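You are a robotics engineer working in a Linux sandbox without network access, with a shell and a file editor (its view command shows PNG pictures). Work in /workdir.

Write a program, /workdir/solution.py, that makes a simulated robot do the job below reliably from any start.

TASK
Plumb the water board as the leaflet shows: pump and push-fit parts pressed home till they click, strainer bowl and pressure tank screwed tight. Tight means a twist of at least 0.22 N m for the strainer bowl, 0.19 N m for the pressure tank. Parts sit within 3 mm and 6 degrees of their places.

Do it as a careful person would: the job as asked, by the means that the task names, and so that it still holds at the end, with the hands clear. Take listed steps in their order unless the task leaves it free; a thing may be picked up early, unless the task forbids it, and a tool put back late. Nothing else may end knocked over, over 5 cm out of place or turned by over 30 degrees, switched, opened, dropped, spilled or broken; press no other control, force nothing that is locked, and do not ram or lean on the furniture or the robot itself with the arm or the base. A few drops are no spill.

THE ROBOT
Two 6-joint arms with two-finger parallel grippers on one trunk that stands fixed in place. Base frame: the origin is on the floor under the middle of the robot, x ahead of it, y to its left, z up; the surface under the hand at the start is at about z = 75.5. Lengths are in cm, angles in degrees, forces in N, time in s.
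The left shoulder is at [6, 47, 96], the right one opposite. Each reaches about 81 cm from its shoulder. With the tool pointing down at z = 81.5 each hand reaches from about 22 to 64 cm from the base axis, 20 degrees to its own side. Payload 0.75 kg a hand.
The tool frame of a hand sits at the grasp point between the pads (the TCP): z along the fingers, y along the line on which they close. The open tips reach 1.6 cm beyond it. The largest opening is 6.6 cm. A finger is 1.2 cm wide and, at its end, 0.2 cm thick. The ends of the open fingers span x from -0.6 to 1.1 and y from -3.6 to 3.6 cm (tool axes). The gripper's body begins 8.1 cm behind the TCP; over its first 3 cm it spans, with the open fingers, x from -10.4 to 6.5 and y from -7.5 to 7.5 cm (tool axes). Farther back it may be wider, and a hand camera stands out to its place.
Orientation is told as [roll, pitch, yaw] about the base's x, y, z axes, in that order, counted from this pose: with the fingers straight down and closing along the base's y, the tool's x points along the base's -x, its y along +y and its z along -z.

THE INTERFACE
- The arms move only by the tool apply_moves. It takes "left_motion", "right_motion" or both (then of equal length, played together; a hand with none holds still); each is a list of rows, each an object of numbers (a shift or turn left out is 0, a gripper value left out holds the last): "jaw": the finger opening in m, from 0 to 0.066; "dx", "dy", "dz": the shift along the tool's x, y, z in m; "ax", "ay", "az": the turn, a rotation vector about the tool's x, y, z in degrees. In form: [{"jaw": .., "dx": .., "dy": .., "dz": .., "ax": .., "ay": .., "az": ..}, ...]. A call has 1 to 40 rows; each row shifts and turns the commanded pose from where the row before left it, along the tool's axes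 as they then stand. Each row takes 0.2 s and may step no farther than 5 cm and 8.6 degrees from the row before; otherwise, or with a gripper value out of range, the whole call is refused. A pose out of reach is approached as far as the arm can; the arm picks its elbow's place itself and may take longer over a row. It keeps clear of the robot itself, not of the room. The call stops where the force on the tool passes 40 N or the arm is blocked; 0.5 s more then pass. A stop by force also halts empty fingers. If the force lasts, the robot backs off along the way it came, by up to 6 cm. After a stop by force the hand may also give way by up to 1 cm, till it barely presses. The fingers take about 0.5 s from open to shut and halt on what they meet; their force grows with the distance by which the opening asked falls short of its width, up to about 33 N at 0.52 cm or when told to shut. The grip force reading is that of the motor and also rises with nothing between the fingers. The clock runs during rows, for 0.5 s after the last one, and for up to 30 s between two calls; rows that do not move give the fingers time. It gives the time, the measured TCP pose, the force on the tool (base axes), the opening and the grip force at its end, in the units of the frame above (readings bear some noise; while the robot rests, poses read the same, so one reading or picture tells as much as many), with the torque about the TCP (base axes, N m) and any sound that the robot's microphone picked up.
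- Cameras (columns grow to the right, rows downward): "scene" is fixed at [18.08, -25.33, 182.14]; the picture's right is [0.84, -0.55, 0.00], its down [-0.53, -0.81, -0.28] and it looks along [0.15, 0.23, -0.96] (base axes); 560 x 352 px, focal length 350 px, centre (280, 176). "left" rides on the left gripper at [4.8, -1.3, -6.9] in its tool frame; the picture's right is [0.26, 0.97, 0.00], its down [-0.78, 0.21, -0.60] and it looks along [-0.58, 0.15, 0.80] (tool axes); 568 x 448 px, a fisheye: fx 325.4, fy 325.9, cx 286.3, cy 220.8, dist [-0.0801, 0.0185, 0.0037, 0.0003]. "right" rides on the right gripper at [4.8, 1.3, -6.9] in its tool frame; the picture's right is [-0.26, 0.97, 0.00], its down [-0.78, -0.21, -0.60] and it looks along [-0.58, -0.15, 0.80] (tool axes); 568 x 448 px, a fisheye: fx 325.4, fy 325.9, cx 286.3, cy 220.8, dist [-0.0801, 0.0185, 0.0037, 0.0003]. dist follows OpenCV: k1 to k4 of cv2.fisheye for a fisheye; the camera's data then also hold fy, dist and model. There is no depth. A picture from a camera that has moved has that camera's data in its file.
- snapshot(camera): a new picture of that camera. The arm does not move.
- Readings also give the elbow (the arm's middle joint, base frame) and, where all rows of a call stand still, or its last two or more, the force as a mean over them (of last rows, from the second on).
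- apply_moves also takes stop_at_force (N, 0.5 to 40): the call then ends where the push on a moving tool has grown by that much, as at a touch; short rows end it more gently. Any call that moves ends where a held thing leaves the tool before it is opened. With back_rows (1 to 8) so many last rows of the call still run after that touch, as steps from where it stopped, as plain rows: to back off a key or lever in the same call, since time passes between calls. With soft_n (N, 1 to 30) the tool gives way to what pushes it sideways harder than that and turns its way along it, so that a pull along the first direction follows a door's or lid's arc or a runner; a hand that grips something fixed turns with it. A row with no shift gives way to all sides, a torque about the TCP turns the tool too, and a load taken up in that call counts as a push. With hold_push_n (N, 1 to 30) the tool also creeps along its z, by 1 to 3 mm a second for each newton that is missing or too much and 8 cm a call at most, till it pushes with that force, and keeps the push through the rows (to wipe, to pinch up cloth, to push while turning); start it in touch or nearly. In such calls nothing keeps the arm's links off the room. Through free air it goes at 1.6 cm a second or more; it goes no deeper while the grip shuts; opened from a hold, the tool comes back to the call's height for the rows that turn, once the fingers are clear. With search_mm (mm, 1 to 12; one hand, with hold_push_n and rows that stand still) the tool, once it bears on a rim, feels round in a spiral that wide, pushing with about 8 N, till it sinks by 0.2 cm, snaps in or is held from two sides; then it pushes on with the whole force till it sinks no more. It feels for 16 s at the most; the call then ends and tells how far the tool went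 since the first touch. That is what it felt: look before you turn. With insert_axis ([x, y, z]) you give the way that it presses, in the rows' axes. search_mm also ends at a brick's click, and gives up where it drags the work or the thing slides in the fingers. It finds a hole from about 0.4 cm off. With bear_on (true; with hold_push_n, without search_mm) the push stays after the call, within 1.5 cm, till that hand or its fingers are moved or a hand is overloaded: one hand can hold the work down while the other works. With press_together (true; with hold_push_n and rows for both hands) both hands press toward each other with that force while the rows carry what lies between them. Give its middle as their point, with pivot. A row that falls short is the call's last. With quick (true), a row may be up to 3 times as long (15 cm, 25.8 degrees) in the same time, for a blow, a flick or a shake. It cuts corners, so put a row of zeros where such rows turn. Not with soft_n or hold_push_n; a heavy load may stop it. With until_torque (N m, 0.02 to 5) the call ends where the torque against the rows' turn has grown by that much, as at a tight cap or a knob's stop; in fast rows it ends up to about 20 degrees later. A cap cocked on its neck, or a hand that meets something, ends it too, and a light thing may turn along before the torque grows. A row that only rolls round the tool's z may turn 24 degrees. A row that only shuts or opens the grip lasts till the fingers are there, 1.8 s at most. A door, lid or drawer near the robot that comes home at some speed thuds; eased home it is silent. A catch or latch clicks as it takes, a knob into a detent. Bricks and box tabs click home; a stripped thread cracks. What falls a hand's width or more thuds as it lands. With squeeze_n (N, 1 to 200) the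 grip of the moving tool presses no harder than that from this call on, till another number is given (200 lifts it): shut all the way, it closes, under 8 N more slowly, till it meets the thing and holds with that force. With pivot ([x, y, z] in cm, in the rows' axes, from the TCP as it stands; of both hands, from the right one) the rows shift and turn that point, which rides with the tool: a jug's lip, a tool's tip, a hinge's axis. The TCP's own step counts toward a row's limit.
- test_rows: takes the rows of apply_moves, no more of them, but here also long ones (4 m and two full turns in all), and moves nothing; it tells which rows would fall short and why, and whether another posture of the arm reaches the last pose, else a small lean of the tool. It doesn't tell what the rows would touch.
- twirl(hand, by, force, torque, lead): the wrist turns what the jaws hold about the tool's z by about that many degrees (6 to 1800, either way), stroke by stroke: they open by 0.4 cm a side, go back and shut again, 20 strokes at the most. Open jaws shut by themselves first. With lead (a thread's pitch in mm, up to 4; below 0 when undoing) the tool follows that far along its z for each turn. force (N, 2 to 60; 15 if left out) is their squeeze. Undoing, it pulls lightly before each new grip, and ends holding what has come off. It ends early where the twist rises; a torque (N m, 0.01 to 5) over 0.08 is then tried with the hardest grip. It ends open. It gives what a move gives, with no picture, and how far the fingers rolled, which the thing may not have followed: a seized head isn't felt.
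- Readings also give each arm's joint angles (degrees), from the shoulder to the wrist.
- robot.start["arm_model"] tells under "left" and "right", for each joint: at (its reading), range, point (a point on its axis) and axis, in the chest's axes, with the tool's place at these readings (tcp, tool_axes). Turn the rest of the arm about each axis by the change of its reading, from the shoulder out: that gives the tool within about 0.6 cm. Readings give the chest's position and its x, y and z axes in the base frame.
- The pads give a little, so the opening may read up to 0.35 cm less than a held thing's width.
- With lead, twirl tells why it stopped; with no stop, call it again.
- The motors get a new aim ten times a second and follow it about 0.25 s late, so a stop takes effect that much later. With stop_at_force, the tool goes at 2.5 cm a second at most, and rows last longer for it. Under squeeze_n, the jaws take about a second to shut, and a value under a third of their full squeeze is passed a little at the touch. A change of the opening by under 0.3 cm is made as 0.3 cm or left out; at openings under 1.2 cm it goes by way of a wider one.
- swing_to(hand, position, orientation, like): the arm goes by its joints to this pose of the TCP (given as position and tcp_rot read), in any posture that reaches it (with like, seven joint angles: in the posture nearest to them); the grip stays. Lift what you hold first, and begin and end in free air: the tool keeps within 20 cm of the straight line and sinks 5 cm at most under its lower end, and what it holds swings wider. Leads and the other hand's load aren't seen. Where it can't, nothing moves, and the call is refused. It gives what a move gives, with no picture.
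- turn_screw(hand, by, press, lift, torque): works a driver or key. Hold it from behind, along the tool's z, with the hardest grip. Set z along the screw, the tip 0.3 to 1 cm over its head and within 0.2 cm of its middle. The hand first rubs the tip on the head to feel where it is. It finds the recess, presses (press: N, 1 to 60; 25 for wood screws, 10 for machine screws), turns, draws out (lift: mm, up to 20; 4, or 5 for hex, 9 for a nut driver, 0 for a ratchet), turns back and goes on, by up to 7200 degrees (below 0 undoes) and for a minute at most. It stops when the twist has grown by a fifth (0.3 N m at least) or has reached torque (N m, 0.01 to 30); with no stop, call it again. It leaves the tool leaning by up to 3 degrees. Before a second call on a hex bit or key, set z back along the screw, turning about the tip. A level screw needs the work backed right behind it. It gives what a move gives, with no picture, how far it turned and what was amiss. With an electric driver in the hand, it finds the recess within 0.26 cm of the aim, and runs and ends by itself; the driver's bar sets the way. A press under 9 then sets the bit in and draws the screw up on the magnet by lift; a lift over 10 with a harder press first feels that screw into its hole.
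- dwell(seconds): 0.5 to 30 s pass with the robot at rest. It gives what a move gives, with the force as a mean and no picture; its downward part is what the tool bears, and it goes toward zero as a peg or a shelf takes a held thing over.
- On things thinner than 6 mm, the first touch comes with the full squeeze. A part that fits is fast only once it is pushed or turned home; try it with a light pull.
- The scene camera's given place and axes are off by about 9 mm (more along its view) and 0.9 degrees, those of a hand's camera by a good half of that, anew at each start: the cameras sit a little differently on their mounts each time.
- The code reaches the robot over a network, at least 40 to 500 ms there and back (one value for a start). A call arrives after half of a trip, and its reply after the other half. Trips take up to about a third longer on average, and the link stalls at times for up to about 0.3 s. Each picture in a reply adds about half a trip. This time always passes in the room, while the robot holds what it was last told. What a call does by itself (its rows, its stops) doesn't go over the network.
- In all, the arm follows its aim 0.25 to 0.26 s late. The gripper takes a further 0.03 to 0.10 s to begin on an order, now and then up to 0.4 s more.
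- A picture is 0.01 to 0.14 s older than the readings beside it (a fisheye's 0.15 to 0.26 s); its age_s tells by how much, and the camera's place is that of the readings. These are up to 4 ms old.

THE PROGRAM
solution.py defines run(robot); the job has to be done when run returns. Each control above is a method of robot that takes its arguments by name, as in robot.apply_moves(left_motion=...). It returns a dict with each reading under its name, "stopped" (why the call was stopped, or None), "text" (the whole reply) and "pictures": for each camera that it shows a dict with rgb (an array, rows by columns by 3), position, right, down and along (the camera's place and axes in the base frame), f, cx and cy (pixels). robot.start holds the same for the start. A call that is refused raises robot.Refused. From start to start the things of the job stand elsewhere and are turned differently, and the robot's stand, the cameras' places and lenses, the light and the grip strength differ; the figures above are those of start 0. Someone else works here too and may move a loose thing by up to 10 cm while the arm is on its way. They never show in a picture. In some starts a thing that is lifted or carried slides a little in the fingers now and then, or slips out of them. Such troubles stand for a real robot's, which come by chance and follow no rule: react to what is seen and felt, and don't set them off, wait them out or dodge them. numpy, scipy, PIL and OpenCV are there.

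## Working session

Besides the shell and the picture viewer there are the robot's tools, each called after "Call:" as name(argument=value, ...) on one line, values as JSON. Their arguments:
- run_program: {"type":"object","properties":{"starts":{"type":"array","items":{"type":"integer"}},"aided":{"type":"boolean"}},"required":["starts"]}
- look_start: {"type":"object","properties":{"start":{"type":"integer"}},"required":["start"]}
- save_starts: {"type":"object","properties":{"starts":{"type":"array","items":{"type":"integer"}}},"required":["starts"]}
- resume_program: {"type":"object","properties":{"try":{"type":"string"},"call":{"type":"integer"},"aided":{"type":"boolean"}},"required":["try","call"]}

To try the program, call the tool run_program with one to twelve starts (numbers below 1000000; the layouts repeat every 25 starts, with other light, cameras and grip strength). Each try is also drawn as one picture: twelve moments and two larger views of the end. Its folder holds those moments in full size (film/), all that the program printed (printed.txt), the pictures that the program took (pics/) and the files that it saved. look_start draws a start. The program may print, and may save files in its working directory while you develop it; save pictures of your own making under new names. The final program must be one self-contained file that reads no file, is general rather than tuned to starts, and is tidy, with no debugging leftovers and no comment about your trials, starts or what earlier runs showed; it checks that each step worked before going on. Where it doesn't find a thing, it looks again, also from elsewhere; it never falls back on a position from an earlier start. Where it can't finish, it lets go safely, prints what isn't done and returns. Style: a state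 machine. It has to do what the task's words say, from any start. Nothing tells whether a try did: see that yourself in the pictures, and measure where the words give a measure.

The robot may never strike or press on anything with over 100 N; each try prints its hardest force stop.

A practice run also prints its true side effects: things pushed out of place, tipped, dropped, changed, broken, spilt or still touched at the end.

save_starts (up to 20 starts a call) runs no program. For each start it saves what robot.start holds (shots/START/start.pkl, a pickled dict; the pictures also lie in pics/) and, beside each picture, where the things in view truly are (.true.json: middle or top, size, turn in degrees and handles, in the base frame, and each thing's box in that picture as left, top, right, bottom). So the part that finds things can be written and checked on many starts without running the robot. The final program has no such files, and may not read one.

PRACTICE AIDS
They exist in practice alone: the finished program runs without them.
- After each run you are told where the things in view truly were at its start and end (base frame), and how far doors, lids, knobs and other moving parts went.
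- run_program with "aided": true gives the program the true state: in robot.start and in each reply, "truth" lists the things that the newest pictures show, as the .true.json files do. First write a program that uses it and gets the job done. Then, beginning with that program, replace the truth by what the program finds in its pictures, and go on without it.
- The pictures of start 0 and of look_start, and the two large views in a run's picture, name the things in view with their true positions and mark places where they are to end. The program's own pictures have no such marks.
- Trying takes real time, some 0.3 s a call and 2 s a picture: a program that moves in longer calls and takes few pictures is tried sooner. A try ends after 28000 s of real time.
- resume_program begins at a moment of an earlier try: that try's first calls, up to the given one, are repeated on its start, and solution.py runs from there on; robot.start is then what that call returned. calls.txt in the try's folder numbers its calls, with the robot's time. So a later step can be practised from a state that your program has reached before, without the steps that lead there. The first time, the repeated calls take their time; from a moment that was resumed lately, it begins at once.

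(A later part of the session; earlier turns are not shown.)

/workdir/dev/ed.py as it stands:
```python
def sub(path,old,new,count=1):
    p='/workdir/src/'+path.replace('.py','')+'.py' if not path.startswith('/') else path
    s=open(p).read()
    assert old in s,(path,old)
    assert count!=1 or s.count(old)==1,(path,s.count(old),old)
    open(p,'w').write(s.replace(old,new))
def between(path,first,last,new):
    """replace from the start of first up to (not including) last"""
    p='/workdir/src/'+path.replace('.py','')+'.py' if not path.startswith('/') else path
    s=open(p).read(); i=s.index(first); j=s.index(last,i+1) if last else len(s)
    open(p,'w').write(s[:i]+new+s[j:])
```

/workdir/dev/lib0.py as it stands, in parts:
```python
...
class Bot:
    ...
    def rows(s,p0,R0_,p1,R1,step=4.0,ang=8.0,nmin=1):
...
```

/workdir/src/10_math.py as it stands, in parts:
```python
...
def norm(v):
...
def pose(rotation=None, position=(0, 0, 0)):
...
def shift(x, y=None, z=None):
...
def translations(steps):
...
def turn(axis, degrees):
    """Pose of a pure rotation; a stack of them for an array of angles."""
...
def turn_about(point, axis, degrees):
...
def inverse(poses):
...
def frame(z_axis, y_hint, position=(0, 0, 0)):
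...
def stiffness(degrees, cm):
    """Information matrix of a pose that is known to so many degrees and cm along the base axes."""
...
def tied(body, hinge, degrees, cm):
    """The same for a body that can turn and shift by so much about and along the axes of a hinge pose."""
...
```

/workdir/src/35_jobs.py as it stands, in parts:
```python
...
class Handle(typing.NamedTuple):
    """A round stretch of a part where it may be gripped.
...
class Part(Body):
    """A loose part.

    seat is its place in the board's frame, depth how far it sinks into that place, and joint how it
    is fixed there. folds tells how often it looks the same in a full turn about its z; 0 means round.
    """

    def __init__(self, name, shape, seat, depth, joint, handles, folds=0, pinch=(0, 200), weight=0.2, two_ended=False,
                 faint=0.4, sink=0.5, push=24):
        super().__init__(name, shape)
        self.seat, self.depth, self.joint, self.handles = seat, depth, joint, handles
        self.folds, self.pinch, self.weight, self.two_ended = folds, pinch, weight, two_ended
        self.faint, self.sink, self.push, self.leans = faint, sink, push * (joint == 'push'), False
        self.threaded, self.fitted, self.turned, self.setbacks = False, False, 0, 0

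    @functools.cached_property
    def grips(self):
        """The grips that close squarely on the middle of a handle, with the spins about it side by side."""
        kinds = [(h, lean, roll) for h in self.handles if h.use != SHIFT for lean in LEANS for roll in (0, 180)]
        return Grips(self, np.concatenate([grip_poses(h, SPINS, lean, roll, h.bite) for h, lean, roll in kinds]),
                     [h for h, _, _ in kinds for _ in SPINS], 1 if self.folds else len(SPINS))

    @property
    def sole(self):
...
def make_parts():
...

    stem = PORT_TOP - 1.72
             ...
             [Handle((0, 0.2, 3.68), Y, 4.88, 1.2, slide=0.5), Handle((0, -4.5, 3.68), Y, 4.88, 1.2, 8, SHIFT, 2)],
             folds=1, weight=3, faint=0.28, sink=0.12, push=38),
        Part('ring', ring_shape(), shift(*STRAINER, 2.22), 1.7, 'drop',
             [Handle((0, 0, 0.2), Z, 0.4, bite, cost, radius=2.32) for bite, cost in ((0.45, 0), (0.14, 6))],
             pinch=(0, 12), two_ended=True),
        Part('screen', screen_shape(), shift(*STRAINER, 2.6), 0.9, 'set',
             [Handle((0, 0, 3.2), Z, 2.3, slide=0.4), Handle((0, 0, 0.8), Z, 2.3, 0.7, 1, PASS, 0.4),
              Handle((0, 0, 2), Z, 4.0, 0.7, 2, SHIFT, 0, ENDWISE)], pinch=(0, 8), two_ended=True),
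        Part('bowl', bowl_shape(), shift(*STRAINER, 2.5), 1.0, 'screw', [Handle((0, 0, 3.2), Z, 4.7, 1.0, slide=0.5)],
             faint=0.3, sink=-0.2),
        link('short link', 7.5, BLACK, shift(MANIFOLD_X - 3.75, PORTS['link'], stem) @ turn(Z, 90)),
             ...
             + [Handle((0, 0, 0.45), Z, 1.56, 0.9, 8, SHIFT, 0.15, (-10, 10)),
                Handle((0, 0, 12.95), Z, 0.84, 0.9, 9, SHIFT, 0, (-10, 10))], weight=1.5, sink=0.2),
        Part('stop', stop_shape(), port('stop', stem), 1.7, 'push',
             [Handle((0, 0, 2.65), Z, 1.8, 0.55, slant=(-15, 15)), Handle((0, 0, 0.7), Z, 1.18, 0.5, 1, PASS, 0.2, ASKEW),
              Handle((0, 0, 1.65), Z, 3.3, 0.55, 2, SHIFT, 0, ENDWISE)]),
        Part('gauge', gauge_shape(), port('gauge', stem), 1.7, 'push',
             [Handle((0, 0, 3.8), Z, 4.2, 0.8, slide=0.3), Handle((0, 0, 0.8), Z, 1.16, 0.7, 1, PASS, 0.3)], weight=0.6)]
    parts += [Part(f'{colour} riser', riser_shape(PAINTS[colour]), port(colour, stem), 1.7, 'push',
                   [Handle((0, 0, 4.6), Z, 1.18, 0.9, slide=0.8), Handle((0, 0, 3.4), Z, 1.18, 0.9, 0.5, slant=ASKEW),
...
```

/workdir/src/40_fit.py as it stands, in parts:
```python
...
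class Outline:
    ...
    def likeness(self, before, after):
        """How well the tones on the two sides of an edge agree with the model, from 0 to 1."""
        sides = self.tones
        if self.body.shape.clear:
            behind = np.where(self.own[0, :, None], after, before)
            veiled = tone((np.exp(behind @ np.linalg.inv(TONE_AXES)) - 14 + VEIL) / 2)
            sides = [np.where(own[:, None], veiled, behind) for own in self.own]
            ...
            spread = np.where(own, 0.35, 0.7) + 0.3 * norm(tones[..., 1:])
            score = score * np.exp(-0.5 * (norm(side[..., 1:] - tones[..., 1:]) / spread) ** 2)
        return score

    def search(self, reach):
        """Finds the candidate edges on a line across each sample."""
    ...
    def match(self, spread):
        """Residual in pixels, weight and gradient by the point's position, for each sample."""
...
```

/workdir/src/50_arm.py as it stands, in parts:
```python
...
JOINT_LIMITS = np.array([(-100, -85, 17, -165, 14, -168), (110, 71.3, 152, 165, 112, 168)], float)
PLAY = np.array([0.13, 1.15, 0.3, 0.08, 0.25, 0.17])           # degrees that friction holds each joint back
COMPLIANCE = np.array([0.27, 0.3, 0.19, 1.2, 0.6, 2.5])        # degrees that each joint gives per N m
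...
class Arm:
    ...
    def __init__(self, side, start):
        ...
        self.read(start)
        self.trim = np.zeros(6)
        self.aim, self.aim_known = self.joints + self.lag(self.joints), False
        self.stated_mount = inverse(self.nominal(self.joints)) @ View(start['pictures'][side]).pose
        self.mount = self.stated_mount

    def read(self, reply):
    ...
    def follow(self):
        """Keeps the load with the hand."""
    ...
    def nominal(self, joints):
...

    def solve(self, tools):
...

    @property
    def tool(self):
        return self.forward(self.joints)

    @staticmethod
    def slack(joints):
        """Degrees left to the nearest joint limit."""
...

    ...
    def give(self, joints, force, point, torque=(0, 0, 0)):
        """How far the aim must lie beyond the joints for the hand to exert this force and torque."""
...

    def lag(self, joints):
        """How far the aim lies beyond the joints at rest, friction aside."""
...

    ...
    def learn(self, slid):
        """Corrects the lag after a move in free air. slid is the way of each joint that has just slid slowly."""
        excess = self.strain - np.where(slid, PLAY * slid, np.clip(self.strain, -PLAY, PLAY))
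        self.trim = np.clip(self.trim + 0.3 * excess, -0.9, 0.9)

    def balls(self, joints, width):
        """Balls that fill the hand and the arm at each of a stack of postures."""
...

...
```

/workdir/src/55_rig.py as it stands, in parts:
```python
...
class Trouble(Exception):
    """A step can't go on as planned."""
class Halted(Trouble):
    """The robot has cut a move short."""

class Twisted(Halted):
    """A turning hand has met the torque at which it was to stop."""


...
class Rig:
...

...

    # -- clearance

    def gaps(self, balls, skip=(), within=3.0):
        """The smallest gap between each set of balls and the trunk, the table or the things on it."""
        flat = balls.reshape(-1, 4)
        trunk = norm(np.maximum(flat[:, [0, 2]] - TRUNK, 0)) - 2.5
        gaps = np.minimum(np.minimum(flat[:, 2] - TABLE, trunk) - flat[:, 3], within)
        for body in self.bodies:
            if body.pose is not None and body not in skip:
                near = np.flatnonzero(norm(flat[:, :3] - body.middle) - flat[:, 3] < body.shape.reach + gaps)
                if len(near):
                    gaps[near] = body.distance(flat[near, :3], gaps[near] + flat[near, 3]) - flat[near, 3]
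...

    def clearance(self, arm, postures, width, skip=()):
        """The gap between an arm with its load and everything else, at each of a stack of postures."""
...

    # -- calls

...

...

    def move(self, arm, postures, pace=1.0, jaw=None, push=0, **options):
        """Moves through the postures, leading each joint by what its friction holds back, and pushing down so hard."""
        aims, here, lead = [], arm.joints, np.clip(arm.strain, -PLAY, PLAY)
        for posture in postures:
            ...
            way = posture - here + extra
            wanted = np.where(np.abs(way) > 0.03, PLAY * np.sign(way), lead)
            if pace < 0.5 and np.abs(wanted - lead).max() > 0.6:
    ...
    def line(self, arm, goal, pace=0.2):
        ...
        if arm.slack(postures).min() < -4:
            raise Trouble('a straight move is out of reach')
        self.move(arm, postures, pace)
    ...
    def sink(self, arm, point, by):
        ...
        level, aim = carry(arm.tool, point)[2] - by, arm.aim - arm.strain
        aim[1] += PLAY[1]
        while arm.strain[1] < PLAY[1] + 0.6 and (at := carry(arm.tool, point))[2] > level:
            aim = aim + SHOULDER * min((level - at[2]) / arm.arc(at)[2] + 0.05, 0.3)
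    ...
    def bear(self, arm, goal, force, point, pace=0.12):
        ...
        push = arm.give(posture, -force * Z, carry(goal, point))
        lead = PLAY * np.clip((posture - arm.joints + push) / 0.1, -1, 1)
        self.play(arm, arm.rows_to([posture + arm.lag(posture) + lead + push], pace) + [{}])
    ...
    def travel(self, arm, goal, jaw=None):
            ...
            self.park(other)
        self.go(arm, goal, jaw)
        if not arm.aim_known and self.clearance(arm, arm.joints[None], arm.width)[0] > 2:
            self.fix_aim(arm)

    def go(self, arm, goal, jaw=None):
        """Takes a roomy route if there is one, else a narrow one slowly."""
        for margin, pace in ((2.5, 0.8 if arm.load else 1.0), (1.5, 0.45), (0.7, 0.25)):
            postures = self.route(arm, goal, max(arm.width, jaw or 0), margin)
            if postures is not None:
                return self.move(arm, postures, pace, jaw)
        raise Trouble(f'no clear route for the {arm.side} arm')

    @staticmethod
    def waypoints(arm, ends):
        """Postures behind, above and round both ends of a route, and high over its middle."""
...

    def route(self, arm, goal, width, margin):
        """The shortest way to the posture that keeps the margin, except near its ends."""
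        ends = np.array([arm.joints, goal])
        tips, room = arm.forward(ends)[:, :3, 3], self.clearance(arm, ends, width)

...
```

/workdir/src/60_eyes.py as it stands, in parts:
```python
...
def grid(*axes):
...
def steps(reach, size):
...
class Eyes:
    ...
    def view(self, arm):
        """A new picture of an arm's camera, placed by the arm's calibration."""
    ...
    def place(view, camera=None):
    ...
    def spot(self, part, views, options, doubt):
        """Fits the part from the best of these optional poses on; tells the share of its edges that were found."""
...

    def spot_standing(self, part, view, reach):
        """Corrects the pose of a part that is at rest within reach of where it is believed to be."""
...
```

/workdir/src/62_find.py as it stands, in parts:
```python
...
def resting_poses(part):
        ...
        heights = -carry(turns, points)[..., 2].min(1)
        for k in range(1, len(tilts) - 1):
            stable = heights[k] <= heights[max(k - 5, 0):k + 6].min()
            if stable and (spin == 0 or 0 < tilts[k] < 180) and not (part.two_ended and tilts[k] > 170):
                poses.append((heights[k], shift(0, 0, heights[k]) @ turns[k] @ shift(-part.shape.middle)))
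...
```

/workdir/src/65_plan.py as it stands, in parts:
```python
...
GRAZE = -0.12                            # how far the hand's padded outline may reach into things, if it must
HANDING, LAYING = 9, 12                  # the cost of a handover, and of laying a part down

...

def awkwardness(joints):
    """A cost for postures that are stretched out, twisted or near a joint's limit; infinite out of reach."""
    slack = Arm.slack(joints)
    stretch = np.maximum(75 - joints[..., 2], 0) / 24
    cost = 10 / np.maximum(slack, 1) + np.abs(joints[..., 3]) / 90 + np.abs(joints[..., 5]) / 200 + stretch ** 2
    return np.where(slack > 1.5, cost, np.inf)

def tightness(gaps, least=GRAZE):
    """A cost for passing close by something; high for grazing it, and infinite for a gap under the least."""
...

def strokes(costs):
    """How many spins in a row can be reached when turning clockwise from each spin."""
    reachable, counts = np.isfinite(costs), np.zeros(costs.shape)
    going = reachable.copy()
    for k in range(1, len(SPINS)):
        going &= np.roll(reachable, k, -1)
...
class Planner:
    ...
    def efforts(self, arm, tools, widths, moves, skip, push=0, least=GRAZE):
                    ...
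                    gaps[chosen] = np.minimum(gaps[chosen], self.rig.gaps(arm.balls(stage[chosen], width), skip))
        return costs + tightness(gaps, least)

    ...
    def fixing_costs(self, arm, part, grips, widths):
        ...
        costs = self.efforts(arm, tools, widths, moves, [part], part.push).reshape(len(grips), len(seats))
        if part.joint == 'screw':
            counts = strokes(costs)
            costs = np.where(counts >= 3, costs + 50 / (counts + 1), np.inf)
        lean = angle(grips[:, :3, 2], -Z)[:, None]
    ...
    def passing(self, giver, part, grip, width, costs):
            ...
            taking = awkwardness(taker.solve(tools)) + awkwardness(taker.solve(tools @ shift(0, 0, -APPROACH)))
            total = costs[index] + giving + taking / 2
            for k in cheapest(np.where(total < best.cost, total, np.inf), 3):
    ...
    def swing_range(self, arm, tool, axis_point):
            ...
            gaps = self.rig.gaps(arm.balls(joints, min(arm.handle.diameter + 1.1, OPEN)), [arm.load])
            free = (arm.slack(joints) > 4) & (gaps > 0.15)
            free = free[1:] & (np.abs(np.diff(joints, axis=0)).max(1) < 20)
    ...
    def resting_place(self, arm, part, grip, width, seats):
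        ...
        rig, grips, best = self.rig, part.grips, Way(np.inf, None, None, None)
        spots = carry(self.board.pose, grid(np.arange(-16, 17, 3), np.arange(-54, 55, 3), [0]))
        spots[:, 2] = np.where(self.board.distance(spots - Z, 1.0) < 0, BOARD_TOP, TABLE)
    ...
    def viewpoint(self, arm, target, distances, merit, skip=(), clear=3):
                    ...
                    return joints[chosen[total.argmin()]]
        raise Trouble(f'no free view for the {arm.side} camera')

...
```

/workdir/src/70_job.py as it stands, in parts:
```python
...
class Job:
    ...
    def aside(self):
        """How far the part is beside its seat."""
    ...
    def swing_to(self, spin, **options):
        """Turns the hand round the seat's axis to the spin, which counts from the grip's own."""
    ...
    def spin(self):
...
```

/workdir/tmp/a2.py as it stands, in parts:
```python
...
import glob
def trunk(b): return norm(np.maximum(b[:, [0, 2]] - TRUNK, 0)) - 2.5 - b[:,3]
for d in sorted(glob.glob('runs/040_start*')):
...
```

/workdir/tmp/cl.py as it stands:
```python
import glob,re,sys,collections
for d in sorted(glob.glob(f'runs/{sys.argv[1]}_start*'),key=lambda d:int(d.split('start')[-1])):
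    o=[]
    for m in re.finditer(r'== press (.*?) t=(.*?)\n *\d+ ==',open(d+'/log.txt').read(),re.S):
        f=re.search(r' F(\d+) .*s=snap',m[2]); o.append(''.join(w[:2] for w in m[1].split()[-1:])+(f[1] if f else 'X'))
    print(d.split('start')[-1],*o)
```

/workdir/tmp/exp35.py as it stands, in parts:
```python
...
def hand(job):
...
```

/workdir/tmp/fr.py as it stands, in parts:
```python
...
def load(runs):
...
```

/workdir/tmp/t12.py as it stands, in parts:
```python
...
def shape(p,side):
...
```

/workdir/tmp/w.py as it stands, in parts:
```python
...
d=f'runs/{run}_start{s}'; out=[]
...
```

```bash
cd /workdir && python3 tmp/cl.py 040 | cut -c1-220 | head -40; python3 tmp/st.py 040 | cut -c1-200 | head -40
```

```text
0 pu16 li16 st16 gaX gaX gaX gaX gaX ri22 ri16 ri16 va16 va16 va16
1 pu22 li22 stX stX stX stX ri22 vaX vaX vaX vaX vaX vaX va16
2 pu35 li42 li16 st22 ga16 ri16 ri42 ri28 va16 va22 va16
3 pu16 li22 li16 st28 ga16 ri22 ri16 ri16 va16 va16 va22
4 pu16 li28 li16 st22 ri22 ri16 ri16 va16 va22 va16
5 pu16 li16 li22 ga22 ri16 ri16 ri16 va16 va16 va16
6 pu16 li22 ga16 ri16 ri16 ri28 va16 va9 va9
7 pu28 li22 li16 st16 ga22 ri16 ri22 ri22 va16 va16 va16
8 pu28 li16 li22 st9 ga28 ri16 ri16 ri16 va9 va9 va16
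9 li42 ga9
11 pu16 li16 st28 ga16 ri16 ri22 ri16 va16 va9 va16
24 pu28 li28 li28 st9 ri22 ri16 ri16 va16 va16 va9
0 359 r None/3 long link move/nudge/creep q [74, 46, 74, -18, 45, -5] d [0, 0, 0, -1, -1, 1] [0.8, 0.9, 4.3] REACH
0 505 l 5/5 gauge bear/press/step q [48, 51, 67, 15, 19, 157] d [0, 7, 2, 0, 3, 2] [-3.9, 3.9, -0.2] the force on the too
0 506 l 5/5 gauge bear/press/step q [48, 51, 67, 15, 20, 156] d [0, 8, 3, 0, 3, 2] [-0.9, -0.8, -3.8] the force on the too
0 507 l 5/5 gauge bear/press/step q [48, 51, 67, 15, 19, 156] d [0, 10, 3, -1, 4, 3] [-4.7, 2.3, -5.3] the force on the too
0 521 l 3/5 gauge bear/press/step q [47, 52, 63, 19, 25, 151] d [0, 5, 2, -1, 2, 2] [-5.2, 4.1, 0.7] the force on the too
0 522 l 4/4 gauge bear/press/step q [47, 52, 63, 19, 25, 150] d [0, 7, 2, -1, 3, 3] [-2.8, 1.4, -1.3] the force on the too
0 523 l 5/5 gauge bear/press/step q [47, 52, 64, 19, 25, 150] d [0, 8, 3, -1, 4, 3] [-1.4, -0.4, -3.0] the force on the too
0 524 l 4/5 gauge bear/press/step q [47, 52, 64, 19, 25, 150] d [0, 10, 3, -2, 5, 3] [-3.2, 2.0, 0.5] the force on the too
0 538 l 5/5 gauge bear/press/step q [48, 53, 62, 10, 26, 162] d [0, 5, 2, 0, 2, 3] [-3.3, 3.4, -0.5] the force on the too
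0 539 l 4/4 gauge bear/press/step q [48, 53, 62, 10, 26, 162] d [0, 6, 3, -1, 3, 4] [-3.2, 2.2, 1.0] the force on the too
0 540 l 5/5 gauge bear/press/step q [48, 53, 62, 10, 26, 162] d [0, 8, 3, 0, 3, 4] [-2.6, 2.2, 1.0] the force on the too
0 541 l 5/5 gauge bear/press/step q [48, 53, 62, 9, 26, 162] d [0, 10, 4, 0, 4, 4] [-5.0, 4.8, -0.8] the force on the too
0 574 l 4/5 gauge bear/press/step q [45, 51, 70, 53, 19, 110] d [0, 7, 2, -1, 1, 3] [-5.4, 4.0, 1.7] the force on the too
0 575 l 5/5 gauge bear/press/step q [45, 51, 70, 53, 18, 109] d [0, 8, 3, -1, 2, 4] [-2.8, 0.9, 2.7] the force on the too
0 576 l 5/5 gauge bear/press/step q [45, 51, 70, 53, 19, 109] d [0, 10, 4, -1, 2, 4] [-2.8, 0.5, 1.6] the force on the too
0 590 l 5/5 gauge bear/press/step q [46, 51, 69, 41, 18, 125] d [0, 5, 2, -2, 2, 4] [-4.2, 2.9, 0.3] the force on the too
0 591 l 4/4 gauge bear/press/step q [46, 51, 69, 40, 17, 124] d [0, 7, 3, -1, 2, 4] [-2.3, 1.1, 1.2] the force on the too
0 592 l 5/5 gauge bear/press/step q [46, 51, 69, 39, 18, 124] d [0, 8, 3, -1, 2, 4] [-2.9, 0.7, -0.6] the force on the too
0 593 l 4/5 gauge bear/press/step q [46, 51, 69, 40, 18, 123] d [0, 10, 4, -1, 3, 5] [-2.4, -0.4, -0.9] the force on the too
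1 223 l None/2  grip/let_go/screw q [39, 39, 78, -1, 61, -116] d [0, 0, 1, 0, -1, -4] [6.1, -3.9, 1.2] REACH
1 249 l None/2  grip/let_go/screw q [38, 40, 76, -1, 62, -10] d [0, 0, 1, 0, 0, -4] [0.6, 0.8, 1.0] REACH
1 476 r None/2  grip/let_go/screw q [34, 42, 73, -8, 24, 6] d [0, -1, 1, -1, 1, 3] [1.2, 1.3, -0.7] REACH
1 491 r 11/11  move/go/travel q [29, 40, 63, 22, 61, 120] d [-5, -1, -2, 4, -2, 2] [8.1, 4.0, 7.4] the force on the too
1 644 r 4/5 stop bear/press/step q [29, 45, 74, -8, 32, 12] d [0, 6, 3, 1, 1, 1] [-7.7, -3.7, -0.1] the force on the too
1 645 r 4/4 stop bear/press/step q [29, 45, 74, -8, 32, 12] d [0, 7, 3, 1, 2, 1] [-7.3, -4.5, -0.3] the force on the too
1 646 r 5/5 stop bear/press/step q [29, 45, 74, -8, 32, 12] d [0, 9, 4, 1, 2, 0] [-6.3, -4.5, 0.0] the force on the too
1 660 r 2/5 stop bear/press/step q [29, 45, 74, -8, 33, 12] d [0, 6, 3, 1, 2, -1] [-7.8, -4.7, 1.2] the force on the too
1 661 r 4/4 stop bear/press/step q [29, 45, 74, -8, 33, 12] d [0, 7, 3, 1, 2, 0] [-9.0, -3.3, -0.4] the force on the too
1 662 r 4/5 stop bear/press/step q [29, 45, 74, -8, 33, 12] d [0, 9, 4, 1, 3, 0] [-7.8, -3.8, 0.3] the force on the too
1 697 r 4/5 stop bear/press/step q [29, 43, 79, -10, 24, 12] d [0, 6, 3, 1, 3, 0] [-7.8, -4.5, 1.3] the force on the too
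1 698 r 4/4 stop bear/press/step q [29, 43, 79, -10, 24, 12] d [0, 7, 3, 1, 3, 0] [-7.3, -3.1, -0.5] the force on the too
1 699 r 5/5 stop bear/press/step q [29, 43, 79, -9, 24, 12] d [0, 9, 4, 1, 3, 1] [-5.9, -3.6, 0.0] the force on the too
1 713 r 3/5 stop bear/press/step q [29, 43, 79, -10, 24, 13] d [0, 6, 3, 1, 2, 0] [-8.4, -4.9, 1.6] the force on the too
1 714 r 4/4 stop bear/press/step q [29, 43, 79, -10, 24, 13] d [0, 7, 3, 1, 3, 0] [-6.6, -3.4, 0.5] the force on the too
1 715 r 5/5 stop bear/press/step q [29, 43, 79, -10, 24, 13] d [0, 9, 4, 1, 3, 0] [-7.1, -4.1, -0.6] the force on the too
1 945 l 4/11  move/nudge/settle q [26, 30, 99, 2, 28, 5] d [-1, 0, -2, -6, 4, 3] [-5.2, 1.6, 8.8] the force on the too
1 1029 r 4/12  move/go/travel q [35, 45, 73, 74, 25, -56] d [-2, 1, -7, -8, 3, -72] [-7.0, -5.8, 5.9] the force on the too
1 1033 r 5/6  move/go/travel q [35, 45, 72, 72, 26, -69] d [-1, 0, -2, 0, 0, -20] [-6.0, -3.8, 5.9] the force on the too
1 1042 r 2/4  move/go/travel q [35, 45, 71, 71, 26, -64] d [1, 8, -16, -11, 2, -10] [-3.2, -1.0, 5.5] the force on the too
1 1046 r 2/4  move/go/travel q [35, 45, 70, 70, 26, -62] d [1, 8, -15, -10, 2, -12] [-3.5, -3.2, 5.7] the force on the too
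```

```bash
cd /workdir && cat > tmp/e41.py <<'EOF'
import sys; sys.path.insert(0,'dev')
from ed import *
# ---- arm
sub('50_arm',"PLAY = np.array([0.13, 1.15, 0.3, 0.08, 0.25, 0.17])           # degrees that friction holds each joint back",
 "PLAY = np.array([0.13, 0.65, 0.3, 0.08, 0.25, 0.17])           # degrees that friction holds each idle joint back")
sub('50_arm',"""        self.trim = np.zeros(6)
        self.aim, self.aim_known = self.joints + self.lag(self.joints), False
""","""        self.trim, self.tried = np.zeros(6), []
        self.guess_aim()
""")
between('50_arm',"    def lag(self, joints):","    @property\n    def strain",'''    def sag(self, joints):
        """How far the weight of the arm and its load bends each joint."""
        tool = self.nominal(joints)
        own = np.array([0, -0.25 - 0.025 * norm(tool[:2, 3] - self.shoulder[:2]), -0.2, 0, -0.1, 0])
        return own + self.give(joints, (self.load.weight if self.load else 0) * Z, tool[:3, 3])

    def lag(self, joints):
        """How far the aim lies beyond the joints at rest, friction aside."""
        return self.sag(joints) + self.trim

    def guess_aim(self):
        self.aim, self.aim_known = self.joints + self.lag(self.joints), False

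    @property
    def play(self):
        """Degrees that friction holds each joint back; at the shoulder it grows with the weight."""
        return PLAY + 0.36 * SHOULDER * np.abs(self.sag(self.joints))

''')
sub('50_arm',"np.where(slid, PLAY * slid, np.clip(self.strain, -PLAY, PLAY))","np.where(slid, self.play * slid, np.clip(self.strain, -self.play, self.play))")
sub('50_arm',"    def balls(self, joints, width):",'''    def staleness(self, tools):
        """A cost for tool poses that are like those already tried with this part."""
        cost = np.zeros(len(tools))
        for tool in self.tried:
            turned = np.degrees(np.arccos(np.clip((np.einsum('nij,ij->n', tools[:, :3, :3], tool[:3, :3]) - 1) / 2, -1, 1)))
            cost += 5 * np.exp(-(turned / 25) ** 2 - (norm(tools[:, :3, 3] - tool[:3, 3]) / 5) ** 2)
        return cost

    def balls(self, joints, width):''')
# ---- rig
sub('55_rig','''class Twisted(Halted):''','''class NoWay(Trouble):
    """There is no clear way to a place."""


class Twisted(Halted):''')
sub('55_rig',"TRUNK, 0)) - 2.5","TRUNK, 0)) - 3.5")
sub('55_rig','''    # -- clearance
''','''    # -- clearance

    @contextlib.contextmanager
    def minding(self, space):
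        """Keeps the arms out of a space in which things may stand unseen."""
        self.bodies.append(space)
        try:
            yield
        finally:
            self.bodies.remove(space)
''')
between('55_rig',"    # -- calls","    def move(self",'''    def room(self, arm):
        """The same where the arm is now."""
        return self.clearance(arm, arm.joints[None], arm.width)[0]

    # -- calls

    def play(self, arm, rows, **options):
        """Plays the rows; raises Trouble if the robot stops short."""
        for first in range(0, len(rows), 40):
            reply = self.robot.apply_moves(**{f'{arm.side}_motion': rows[first:first + 40]}, **options)
            self.hear(arm, reply)
            if any('dx' in row for row in rows) and any('out of reach' in key for key in reply):
                arm.guess_aim()
                raise Halted(f'the {arm.side} arm fell short')

    def hear(self, arm, reply):
        self.heard += reply.get('heard') or ''
        for each in self.arms:
            each.read(reply)
        if reason := reply['stopped']:
            for each in self.arms:
                each.guess_aim()
            raise (Twisted if 'torque' in reason else Halted)(f'the {arm.side} arm {reason}')

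    def fix_aim(self, arm):
        """Tells the arm its aim outright if that is in doubt and there is room, as rows only ever shift it."""
        if arm.aim_known and (np.abs(arm.strain) < arm.play + 1.2)[:3].all() or self.room(arm) < 1:
            return
        aim = arm.joints + arm.lag(arm.joints)
        tool = arm.nominal(aim)
        angles = Rotation.from_matrix(tool[:3, :3] @ FINGERS_DOWN).as_euler('xyz', degrees=True)
        with contextlib.suppress(self.robot.Refused):
            self.hear(arm, self.robot.swing_to(hand=arm.side, position=tool[:3, 3].tolist(), orientation=angles.tolist(),
                                               like=np.insert(arm.joints, 2, 0).tolist()))
            arm.aim, arm.aim_known = aim, True

''')
sub('55_rig',"np.clip(arm.strain, -PLAY, PLAY)","np.clip(arm.strain, -arm.play, arm.play)")
sub('55_rig',"PLAY * np.sign(way)","arm.play * np.sign(way)")
sub('55_rig',"aim[1] += PLAY[1]","aim[1] += arm.play[1]")
sub('55_rig',"< PLAY[1] + 0.6","< arm.play[1] + 0.6")
sub('55_rig',"lead = PLAY * np.clip","lead = arm.play * np.clip")
sub('55_rig',"raise Trouble('a straight move is out of reach')","raise NoWay('a straight move is out of reach')")
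between('55_rig',"        self.go(arm, goal, jaw)\n","    @staticmethod\n    def waypoints",'''        self.go(arm, goal, jaw)

    def go(self, arm, goal, jaw=None):
        """Takes a roomy route if there is one, by way of the arm's home if need be; else a narrow one slowly."""
        self.fix_aim(arm)
        for margin, pace in ((2.5, 0.8 if arm.load else 1.0), (1.5, 0.45), (0.7, 0.25)):
            for stops in ([arm.joints, goal], [arm.joints, HOME, goal]):
                legs = [self.route(arm, np.array(ends), max(arm.width, jaw or 0), margin) for ends in zip(stops, stops[1:])]
                if all(leg is not None for leg in legs):
                    self.move(arm, np.vstack(legs), pace, jaw)
                    return self.fix_aim(arm)
        raise NoWay(f'no clear route for the {arm.side} arm')

''')
sub('55_rig','''    def route(self, arm, goal, width, margin):
        """The shortest way to the posture that keeps the margin, except near its ends."""
        ends = np.array([arm.joints, goal])
''','''    def route(self, arm, ends, width, margin):
        """The shortest way between two postures that keeps the margin, except near its ends."""
''')
# ---- parts
sub('35_jobs','''    is fixed there. folds tells how often it looks the same in a full turn about its z; 0 means round.
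''','''    is fixed there; once it has sunk in by sink, it stays there by itself. folds tells how often it
    looks the same in a full turn about its z; 0 means round. faint is the share of its edges that
    shows at least, and top_heavy how far its centre of mass lies over its middle.
''')
between('35_jobs',"                 faint=0.4, sink=0.5, push=24):","    @functools.cached_property",'''                 faint=0.4, sink=0.5, push=24, top_heavy=0):
        super().__init__(name, shape)
        self.seat, self.depth, self.joint, self.handles = seat, depth, joint, handles
        self.folds, self.pinch, self.weight, self.two_ended = folds, pinch, weight, two_ended
        self.faint, self.sink, self.push, self.top_heavy = faint, sink, push * (joint == 'push'), top_heavy
        self.leans, self.entered, self.fitted = False, False, False
        self.turned, self.pressings, self.setbacks, self.bar = 0, 0, 0, faint

''')
sub('35_jobs',"weight=3, faint","weight=5.5, faint")
sub('35_jobs',"weight=1.5, sink","weight=2.2, sink")
sub('35_jobs',"pinch=(0, 12), two_ended=True","pinch=(0, 12), two_ended=True, sink=1.25")
sub('35_jobs',"pinch=(0, 8), two_ended=True","pinch=(0, 8), two_ended=True, sink=0.45")
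sub('35_jobs',"             faint=0.3, sink=-0.2)","             pinch=(3.6, 200), faint=0.3, sink=-0.2)")
sub('35_jobs',"Handle((0, 0, 2.65), Z, 1.8, 0.55, slant","Handle((0, 0, 2.85), Z, 1.8, 0.45, slant")
sub('35_jobs',"1, PASS, 0.3)], weight=0.6)]","1, PASS, 0.3)],\n             weight=0.6, faint=0.3, top_heavy=1.1)]")
# ---- fit
sub('40_fit',"""        sides = self.tones
        if self.body.shape.clear:
            behind = np.where(self.own[0, :, None], after, before)
""","""        sides, shadow = self.tones, 0
        if self.body.shape.clear:
            behind, inside = (np.where(own[:, None], after, before) for own in (self.own[0], ~self.own[0]))
            dimmed, tint = behind[..., 0] - inside[..., 0], norm(behind[..., 1:] - inside[..., 1:])
            shadow = (0.7 * np.clip(dimmed / 0.08, 0, 1) * np.clip((0.6 - dimmed) / 0.2, 0, 1) * (behind[..., 0] > 4.7)
                      * np.exp(-0.5 * (tint / 0.3) ** 2))
""")
sub('40_fit',"/ spread) ** 2)\n        return score\n","/ spread) ** 2)\n        return np.maximum(score, shadow)\n")
sub('40_fit','agree with the model, from 0 to 1."""','agree with the model, from 0 to 1.\n\n        A clear thing veils what is behind it, and dims a light ground a little.\n        """')
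# ---- find
sub('62_find',"""        for k in range(1, len(tilts) - 1):
            stable = heights[k] <= heights[max(k - 5, 0):k + 6].min()
""","""        masses = heights + part.top_heavy * turns[:, 2, 2]
        for k in range(1, len(tilts) - 1):
            stable = masses[k] <= masses[max(k - 5, 0):k + 6].min()
""")
# ---- eyes
between('60_eyes',"    def spot_standing",None,'''    def spot_standing(self, part, view, reach, level):
        """Corrects the pose of a part that is at rest within reach of where it is believed to be, its middle near the level."""
        middle = part.middle
        yaws = steps(12 * reach, 6) if part.folds or abs(part.pose[2, 2]) < 0.95 else [0]
        options = np.concatenate([translations(grid(steps(reach, reach / 8), steps(reach, reach / 8), [0]))
                                  @ turn_about(middle, Z, yaw) @ part.pose for yaw in yaws])
        tilt = 3 if part.leans else 0.3
        share = self.spot(part, [view], options, tied(part, shift(middle), (tilt, tilt, 10), (reach, reach, 0.35)))
        sight, drift = part.middle - view.position, part.middle[2] - level
        part.pose = shift(sight * (np.clip(drift, -0.35, 0.35) - drift) / min(sight[2], -0.5 * norm(sight))) @ part.pose
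        return share

    def spot_seated(self, part, views, seat):
        """Fits a part that lies in its seat or askew on it."""
        part.pose = seat
        tilts = [np.eye(4), *(turn(axis, 15) for axis in turn(Z, np.arange(0, 360, 45))[:, :3, 0])]
        places = translations(grid(steps(0.6, 0.2), steps(0.6, 0.2), np.arange(-0.3, 1.6, 0.3))) @ seat
        return self.spot(part, views, np.concatenate([places @ tilt for tilt in tilts]), stiffness(8, 0.6))

    def spot_held(self, arm, views, hand, reach):
        """Corrects the grip by which the arm holds its load; tells whether it was seen. hand is where the tool truly is."""
        part, pads, several, found = arm.load, hand @ shift(PAD), len(views) > 1, []
        for size in (reach, 1.5, 2.6)[:2 + several]:
            part.pose = hand @ inverse(arm.grip)
            slides = translations(grid(steps(size, size / 5), [0], steps(size, size / 5)))
            options = np.concatenate([pads @ slides @ turn(Y, swung) @ inverse(pads) @ part.pose
                                      for swung in steps(20 * size, 4)])
            hinge = frame(hand[:3, 1], part.pose[:3, :3] @ arm.handle.axis, pads[:3, 3])
            turns = np.array([8 if arm.handle.use == SHIFT or arm.handle.radius else 0.8, 10 * size, 6 * size])
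            turns *= (1 + several) * (0.1 if part.shape.clear else 0.5)
            share = self.spot(part, views, options, tied(part, hinge, turns, (0.4 * size, 0.4 * size, 0.1)))
            if share > part.faint:
                found.append((share - 0.06 * size, part.pose))
            if share > part.faint + 0.2 * several:
                break
        if found:
            arm.grip = inverse(max(found, key=lambda item: item[0])[1]) @ hand
        arm.follow()
        return bool(found)
''')
# ---- plan
sub('65_plan','''def awkwardness(joints):
    """A cost for postures that are stretched out, twisted or near a joint's limit; infinite out of reach."""
    slack = Arm.slack(joints)
    stretch = np.maximum(75 - joints[..., 2], 0) / 24
    cost = 10 / np.maximum(slack, 1) + np.abs(joints[..., 3]) / 90 + np.abs(joints[..., 5]) / 200 + stretch ** 2
''','''def stretch(joints):
    return (np.maximum(75 - joints[..., 2], 0) / 24) ** 2


def awkwardness(joints):
    """A cost for postures that are stretched out, twisted or near a joint's limit; infinite out of reach."""
    slack = Arm.slack(joints)
    cost = 10 / np.maximum(slack, 1) + np.abs(joints[..., 3]) / 90 + np.abs(joints[..., 5]) / 200 + stretch(joints)
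''')
sub('65_plan',"HANDING, LAYING = 9, 12 ","BENT = 50                                # degrees of the elbow under which friction reads like a hard push\nHANDING, LAYING = 9, 12 ")
sub('65_plan',"        return costs + tightness(gaps, least)","        return costs + tightness(gaps, least) + arm.staleness(tools)")
sub('65_plan',"""        if part.joint == 'screw':
            counts = strokes(costs)
""","""        joints = arm.solve(tools).reshape(costs.shape + (6,))
        costs += stretch(joints) / 2
        if part.joint == 'screw':
            elbows = np.where(np.isfinite(costs), joints[..., 2], 0)
            counts = strokes(elbows > np.clip(elbows.max(1, keepdims=True) - 12, 0, BENT))
""")
sub('65_plan','''def strokes(costs):
    """How many spins in a row can be reached when turning clockwise from each spin."""
    reachable, counts = np.isfinite(costs), np.zeros(costs.shape)
    going = reachable.copy()
''','''def strokes(reachable):
    """How many spins in a row can be reached when turning clockwise from each spin."""
    counts, going = np.zeros(reachable.shape), reachable.copy()
''')
sub('65_plan',"total = costs[index] + giving + taking / 2","total = costs[index] + giving + taking / 2 + taker.staleness(tools)")
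sub('65_plan',"free = (arm.slack(joints) > 4) & (gaps > 0.15)","free = (arm.slack(joints) > 4) & (gaps > 0.15) & (joints[:, 2] > min(BENT, joints[0, 2] - 10))")
sub('65_plan',"grid(np.arange(-16, 17, 3),","grid(np.arange(-11, 17, 3),")
sub('65_plan',"raise Trouble(f'no free view","raise NoWay(f'no free view")
EOF
python3 tmp/e41.py && grep -n "PLAY\|threaded" src/*.py | grep -v "^src/70"
```

```text
src/50_arm.py:7:PLAY = np.array([0.13, 0.65, 0.3, 0.08, 0.25, 0.17])           # degrees that friction holds each idle joint back
src/50_arm.py:170:        return PLAY + 0.36 * SHOULDER * np.abs(self.sag(self.joints))
```

```bash
cd /workdir && python3 - <<'EOF'
import re,glob,collections
D=collections.defaultdict(list)
for f in glob.glob('runs/040_start*/log.txt')+glob.glob('runs/039_start*/log.txt'):
    p=''
    for l in open(f):
        m=re.match(r' *(\d+) == (\w+) (.*?) t=',l)
        if m: p=m[3].split()[-1]
        m=re.search(r' take .*use=(\d)',l)
        if m: u=m[1]
        m=re.search(r'gripped .*width=([\d.]+) wanted=([\d.]+)',l)
        if m: D[p,u,m[2]].append(round(float(m[2])-float(m[1]),2))
for k,v in sorted(D.items()): v=sorted(v); print(k,len(v),v[:2],v[len(v)//2],v[-4:])
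EOF
python3 tmp/w.py 040 1 1005 1050 | head -50
```

```text
('bowl', '0', '4.70') 16 [0.05, 0.06] 0.1 [0.14, 0.14, 0.16, 0.19]
('gauge', '0', '4.20') 14 [0.13, 0.14] 0.17 [0.17, 0.18, 0.2, 0.27]
('link', '0', '1.16') 22 [-0.28, -0.14] 0.13 [0.19, 0.19, 0.21, 0.22]
('link', '1', '1.16') 7 [0.08, 0.1] 0.1 [0.1, 0.11, 0.11, 0.12]
('link', '1', '2.06') 1 [0.06] 0.06 [0.06]
('link', '2', '1.63') 1 [0.57] 0.57 [0.57]
('link', '2', '2.43') 1 [0.27] 0.27 [0.27]
('pump', '0', '4.88') 14 [0.05, 0.06] 0.08 [0.09, 0.09, 0.13, 0.14]
('ring', '0', '0.40') 15 [-0.08, -0.08] 0.01 [0.04, 0.05, 0.05, 0.06]
('riser', '0', '1.18') 33 [0.12, 0.12] 0.13 [0.14, 0.15, 0.15, 0.16]
('screen', '0', '2.30') 14 [-0.06, -0.06] -0.04 [-0.01, 0.01, 0.02, 0.54]
('screen', '0', '2.41') 1 [0.09] 0.09 [0.09]
('stop', '0', '1.80') 9 [0.14, 0.14] 0.14 [0.15, 0.15, 0.15, 0.15]
('stop', '1', '1.18') 9 [-0.06, 0.12] 0.12 [0.13, 0.13, 0.13, 0.13]
('stop', '1', '1.28') 1 [0.22] 0.22 [0.22]
('tank', '0', '5.58') 22 [0.03, 0.07] 0.12 [0.13, 0.13, 0.14, 0.15]
('tank', '0', '5.70') 1 [0.15] 0.15 [0.15]
('valve', '0', '2.16') 33 [0.1, 0.1] 0.14 [0.15, 0.15, 0.15, 0.16]
1005 spot .67 n=74 ste=.5,1.8,.2,-.1,.0,.0 pic=181 err=[-.18 .15 .04] tilt 1.7/2
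1005 way fix 3.18 lean=41.27 w=2.02
1005 == align green valve
1009 spot .48 n=78 ste=-1.7,-1.8,-.8,.2,-.2,-.0 pic=184 err=[-.20 .09 .01] tilt 2.9/2
1009 == dip green valve
1010 settle miss=[.15 -.01 -.00] tilt=.76 str=.3,1.1,-.2,-1.2,-.3,1.1 tri=.1,.1,-.0,.9,-.1,-.6
1012 spot .56 n=93 ste=1.5,1.3,.1,-.1,.1,.0 pic=187 err=[-.09 .04 -.09] tilt 2.2/2
1013 settle miss=[.04 .16 .21] tilt=.65 str=.2,-1.7,.7,-.9,-.5,.8 tri=.1,.1,-.0,.9,-.1,-.6
1014 settle miss=[.05 .18 .24] tilt=.63 str=.1,-1.5,.6,-.7,-.4,.7 tri=.1,-.0,.1,.7,-.1,-.4
1015 settle miss=[.10 .15 .24] tilt=.69 str=.1,-1.4,.6,-.6,-.5,.6 tri=.1,-.2,.2,.4,-.2,-.2
1016 settle miss=[.03 .05 .15] tilt=.27 str=.1,-1.2,.3,-.2,-.2,.1 tri=.1,-.2,.2,.4,-.2,-.2
1017 settle miss=[.03 .06 .13] tilt=.27 str=.1,-1.3,.3,-.3,-.1,.2 tri=.1,-.2,.2,.3,-.2,-.2
1018 over 1 h=1.96 [-.01 -.08] t-.2,.2 F22,-14,-3 Tz-.05 w=2.02 s=snap
1020 touch h=1.44 [-.20 .08] t0.4,.6 F-15,12,-0 Tz0.09 w=2.02
1020 == enter green valve
1021 dipped h=.77 [-.23 .18] t0.4,.5 F-5,3,2 Tz0.08 w=2.02
1021 == press green valve
1023 F9 h=-1.96 [-.77 .65] t1.6,1.9 F4,-3,5 Tz-.10 w=2.01
1024 TROUBLE green valve did not click
1024 == recover green valve
1025 == look_again green valve
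1029 TROUBLE right arm stopped in row 4 (right hand): force on tool passed its limit at 42 N
1029 == recover green valve
1030 == look_again green valve
1033 TROUBLE right arm stopped in row 5 (right hand): force on tool passed its limit at 53 N
1033 == recover green valve
1034 == lift green valve
1035 drawn 3 h=-1.41 [-.70 .58] t1.6,2.0 F7,-5,-4 Tz-.10 w=2.01
1036 drawn 5 h=-.83 [-.41 .39] t1.1,1.5 F-3,2,-7 Tz0.07 w=2.01
1037 drawn 8 h=.54 [.15 .04] t0.3,.3 F4,-2,-6 Tz-.04 w=2.01
1038 drawn 12 h=3.35 [.98 -.66] t-1.9,-2.2 F8,-6,-7 Tz-.09 w=2.01
1039 == inspect green valve
1040 spot .60 n=68 ste=1.2,.1,-.9,-.1,.2,.1 pic=188 err=[-.12 .15 .02] tilt .8/2
1040 way fix 3.18 lean=41.51 w=2.01
1040 == align green valve
1042 TROUBLE right arm stopped in row 2 (right hand): force on tool passed its limit at 54 N
1042 == recover green valve
1043 == inspect green valve
1044 spot .66 n=74 ste=.1,-.2,-.1,.0,-.0,-.0 pic=189 err=[-.13 .13 .02] tilt 1.0/1
1044 way fix 3.17 lean=41.43 w=2.01
1044 == align green valve
1046 TROUBLE right arm stopped in row 2 (right hand): force on tool passed its limit at 57 N
1046 SKIP green valve [([60.5, 31.3, 79.0], 0, -97.0), ([60.4, 26.0, 79.0], 0, -82.0), ([59.9, 6.6, 89.4], 1, -92.0)]
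```

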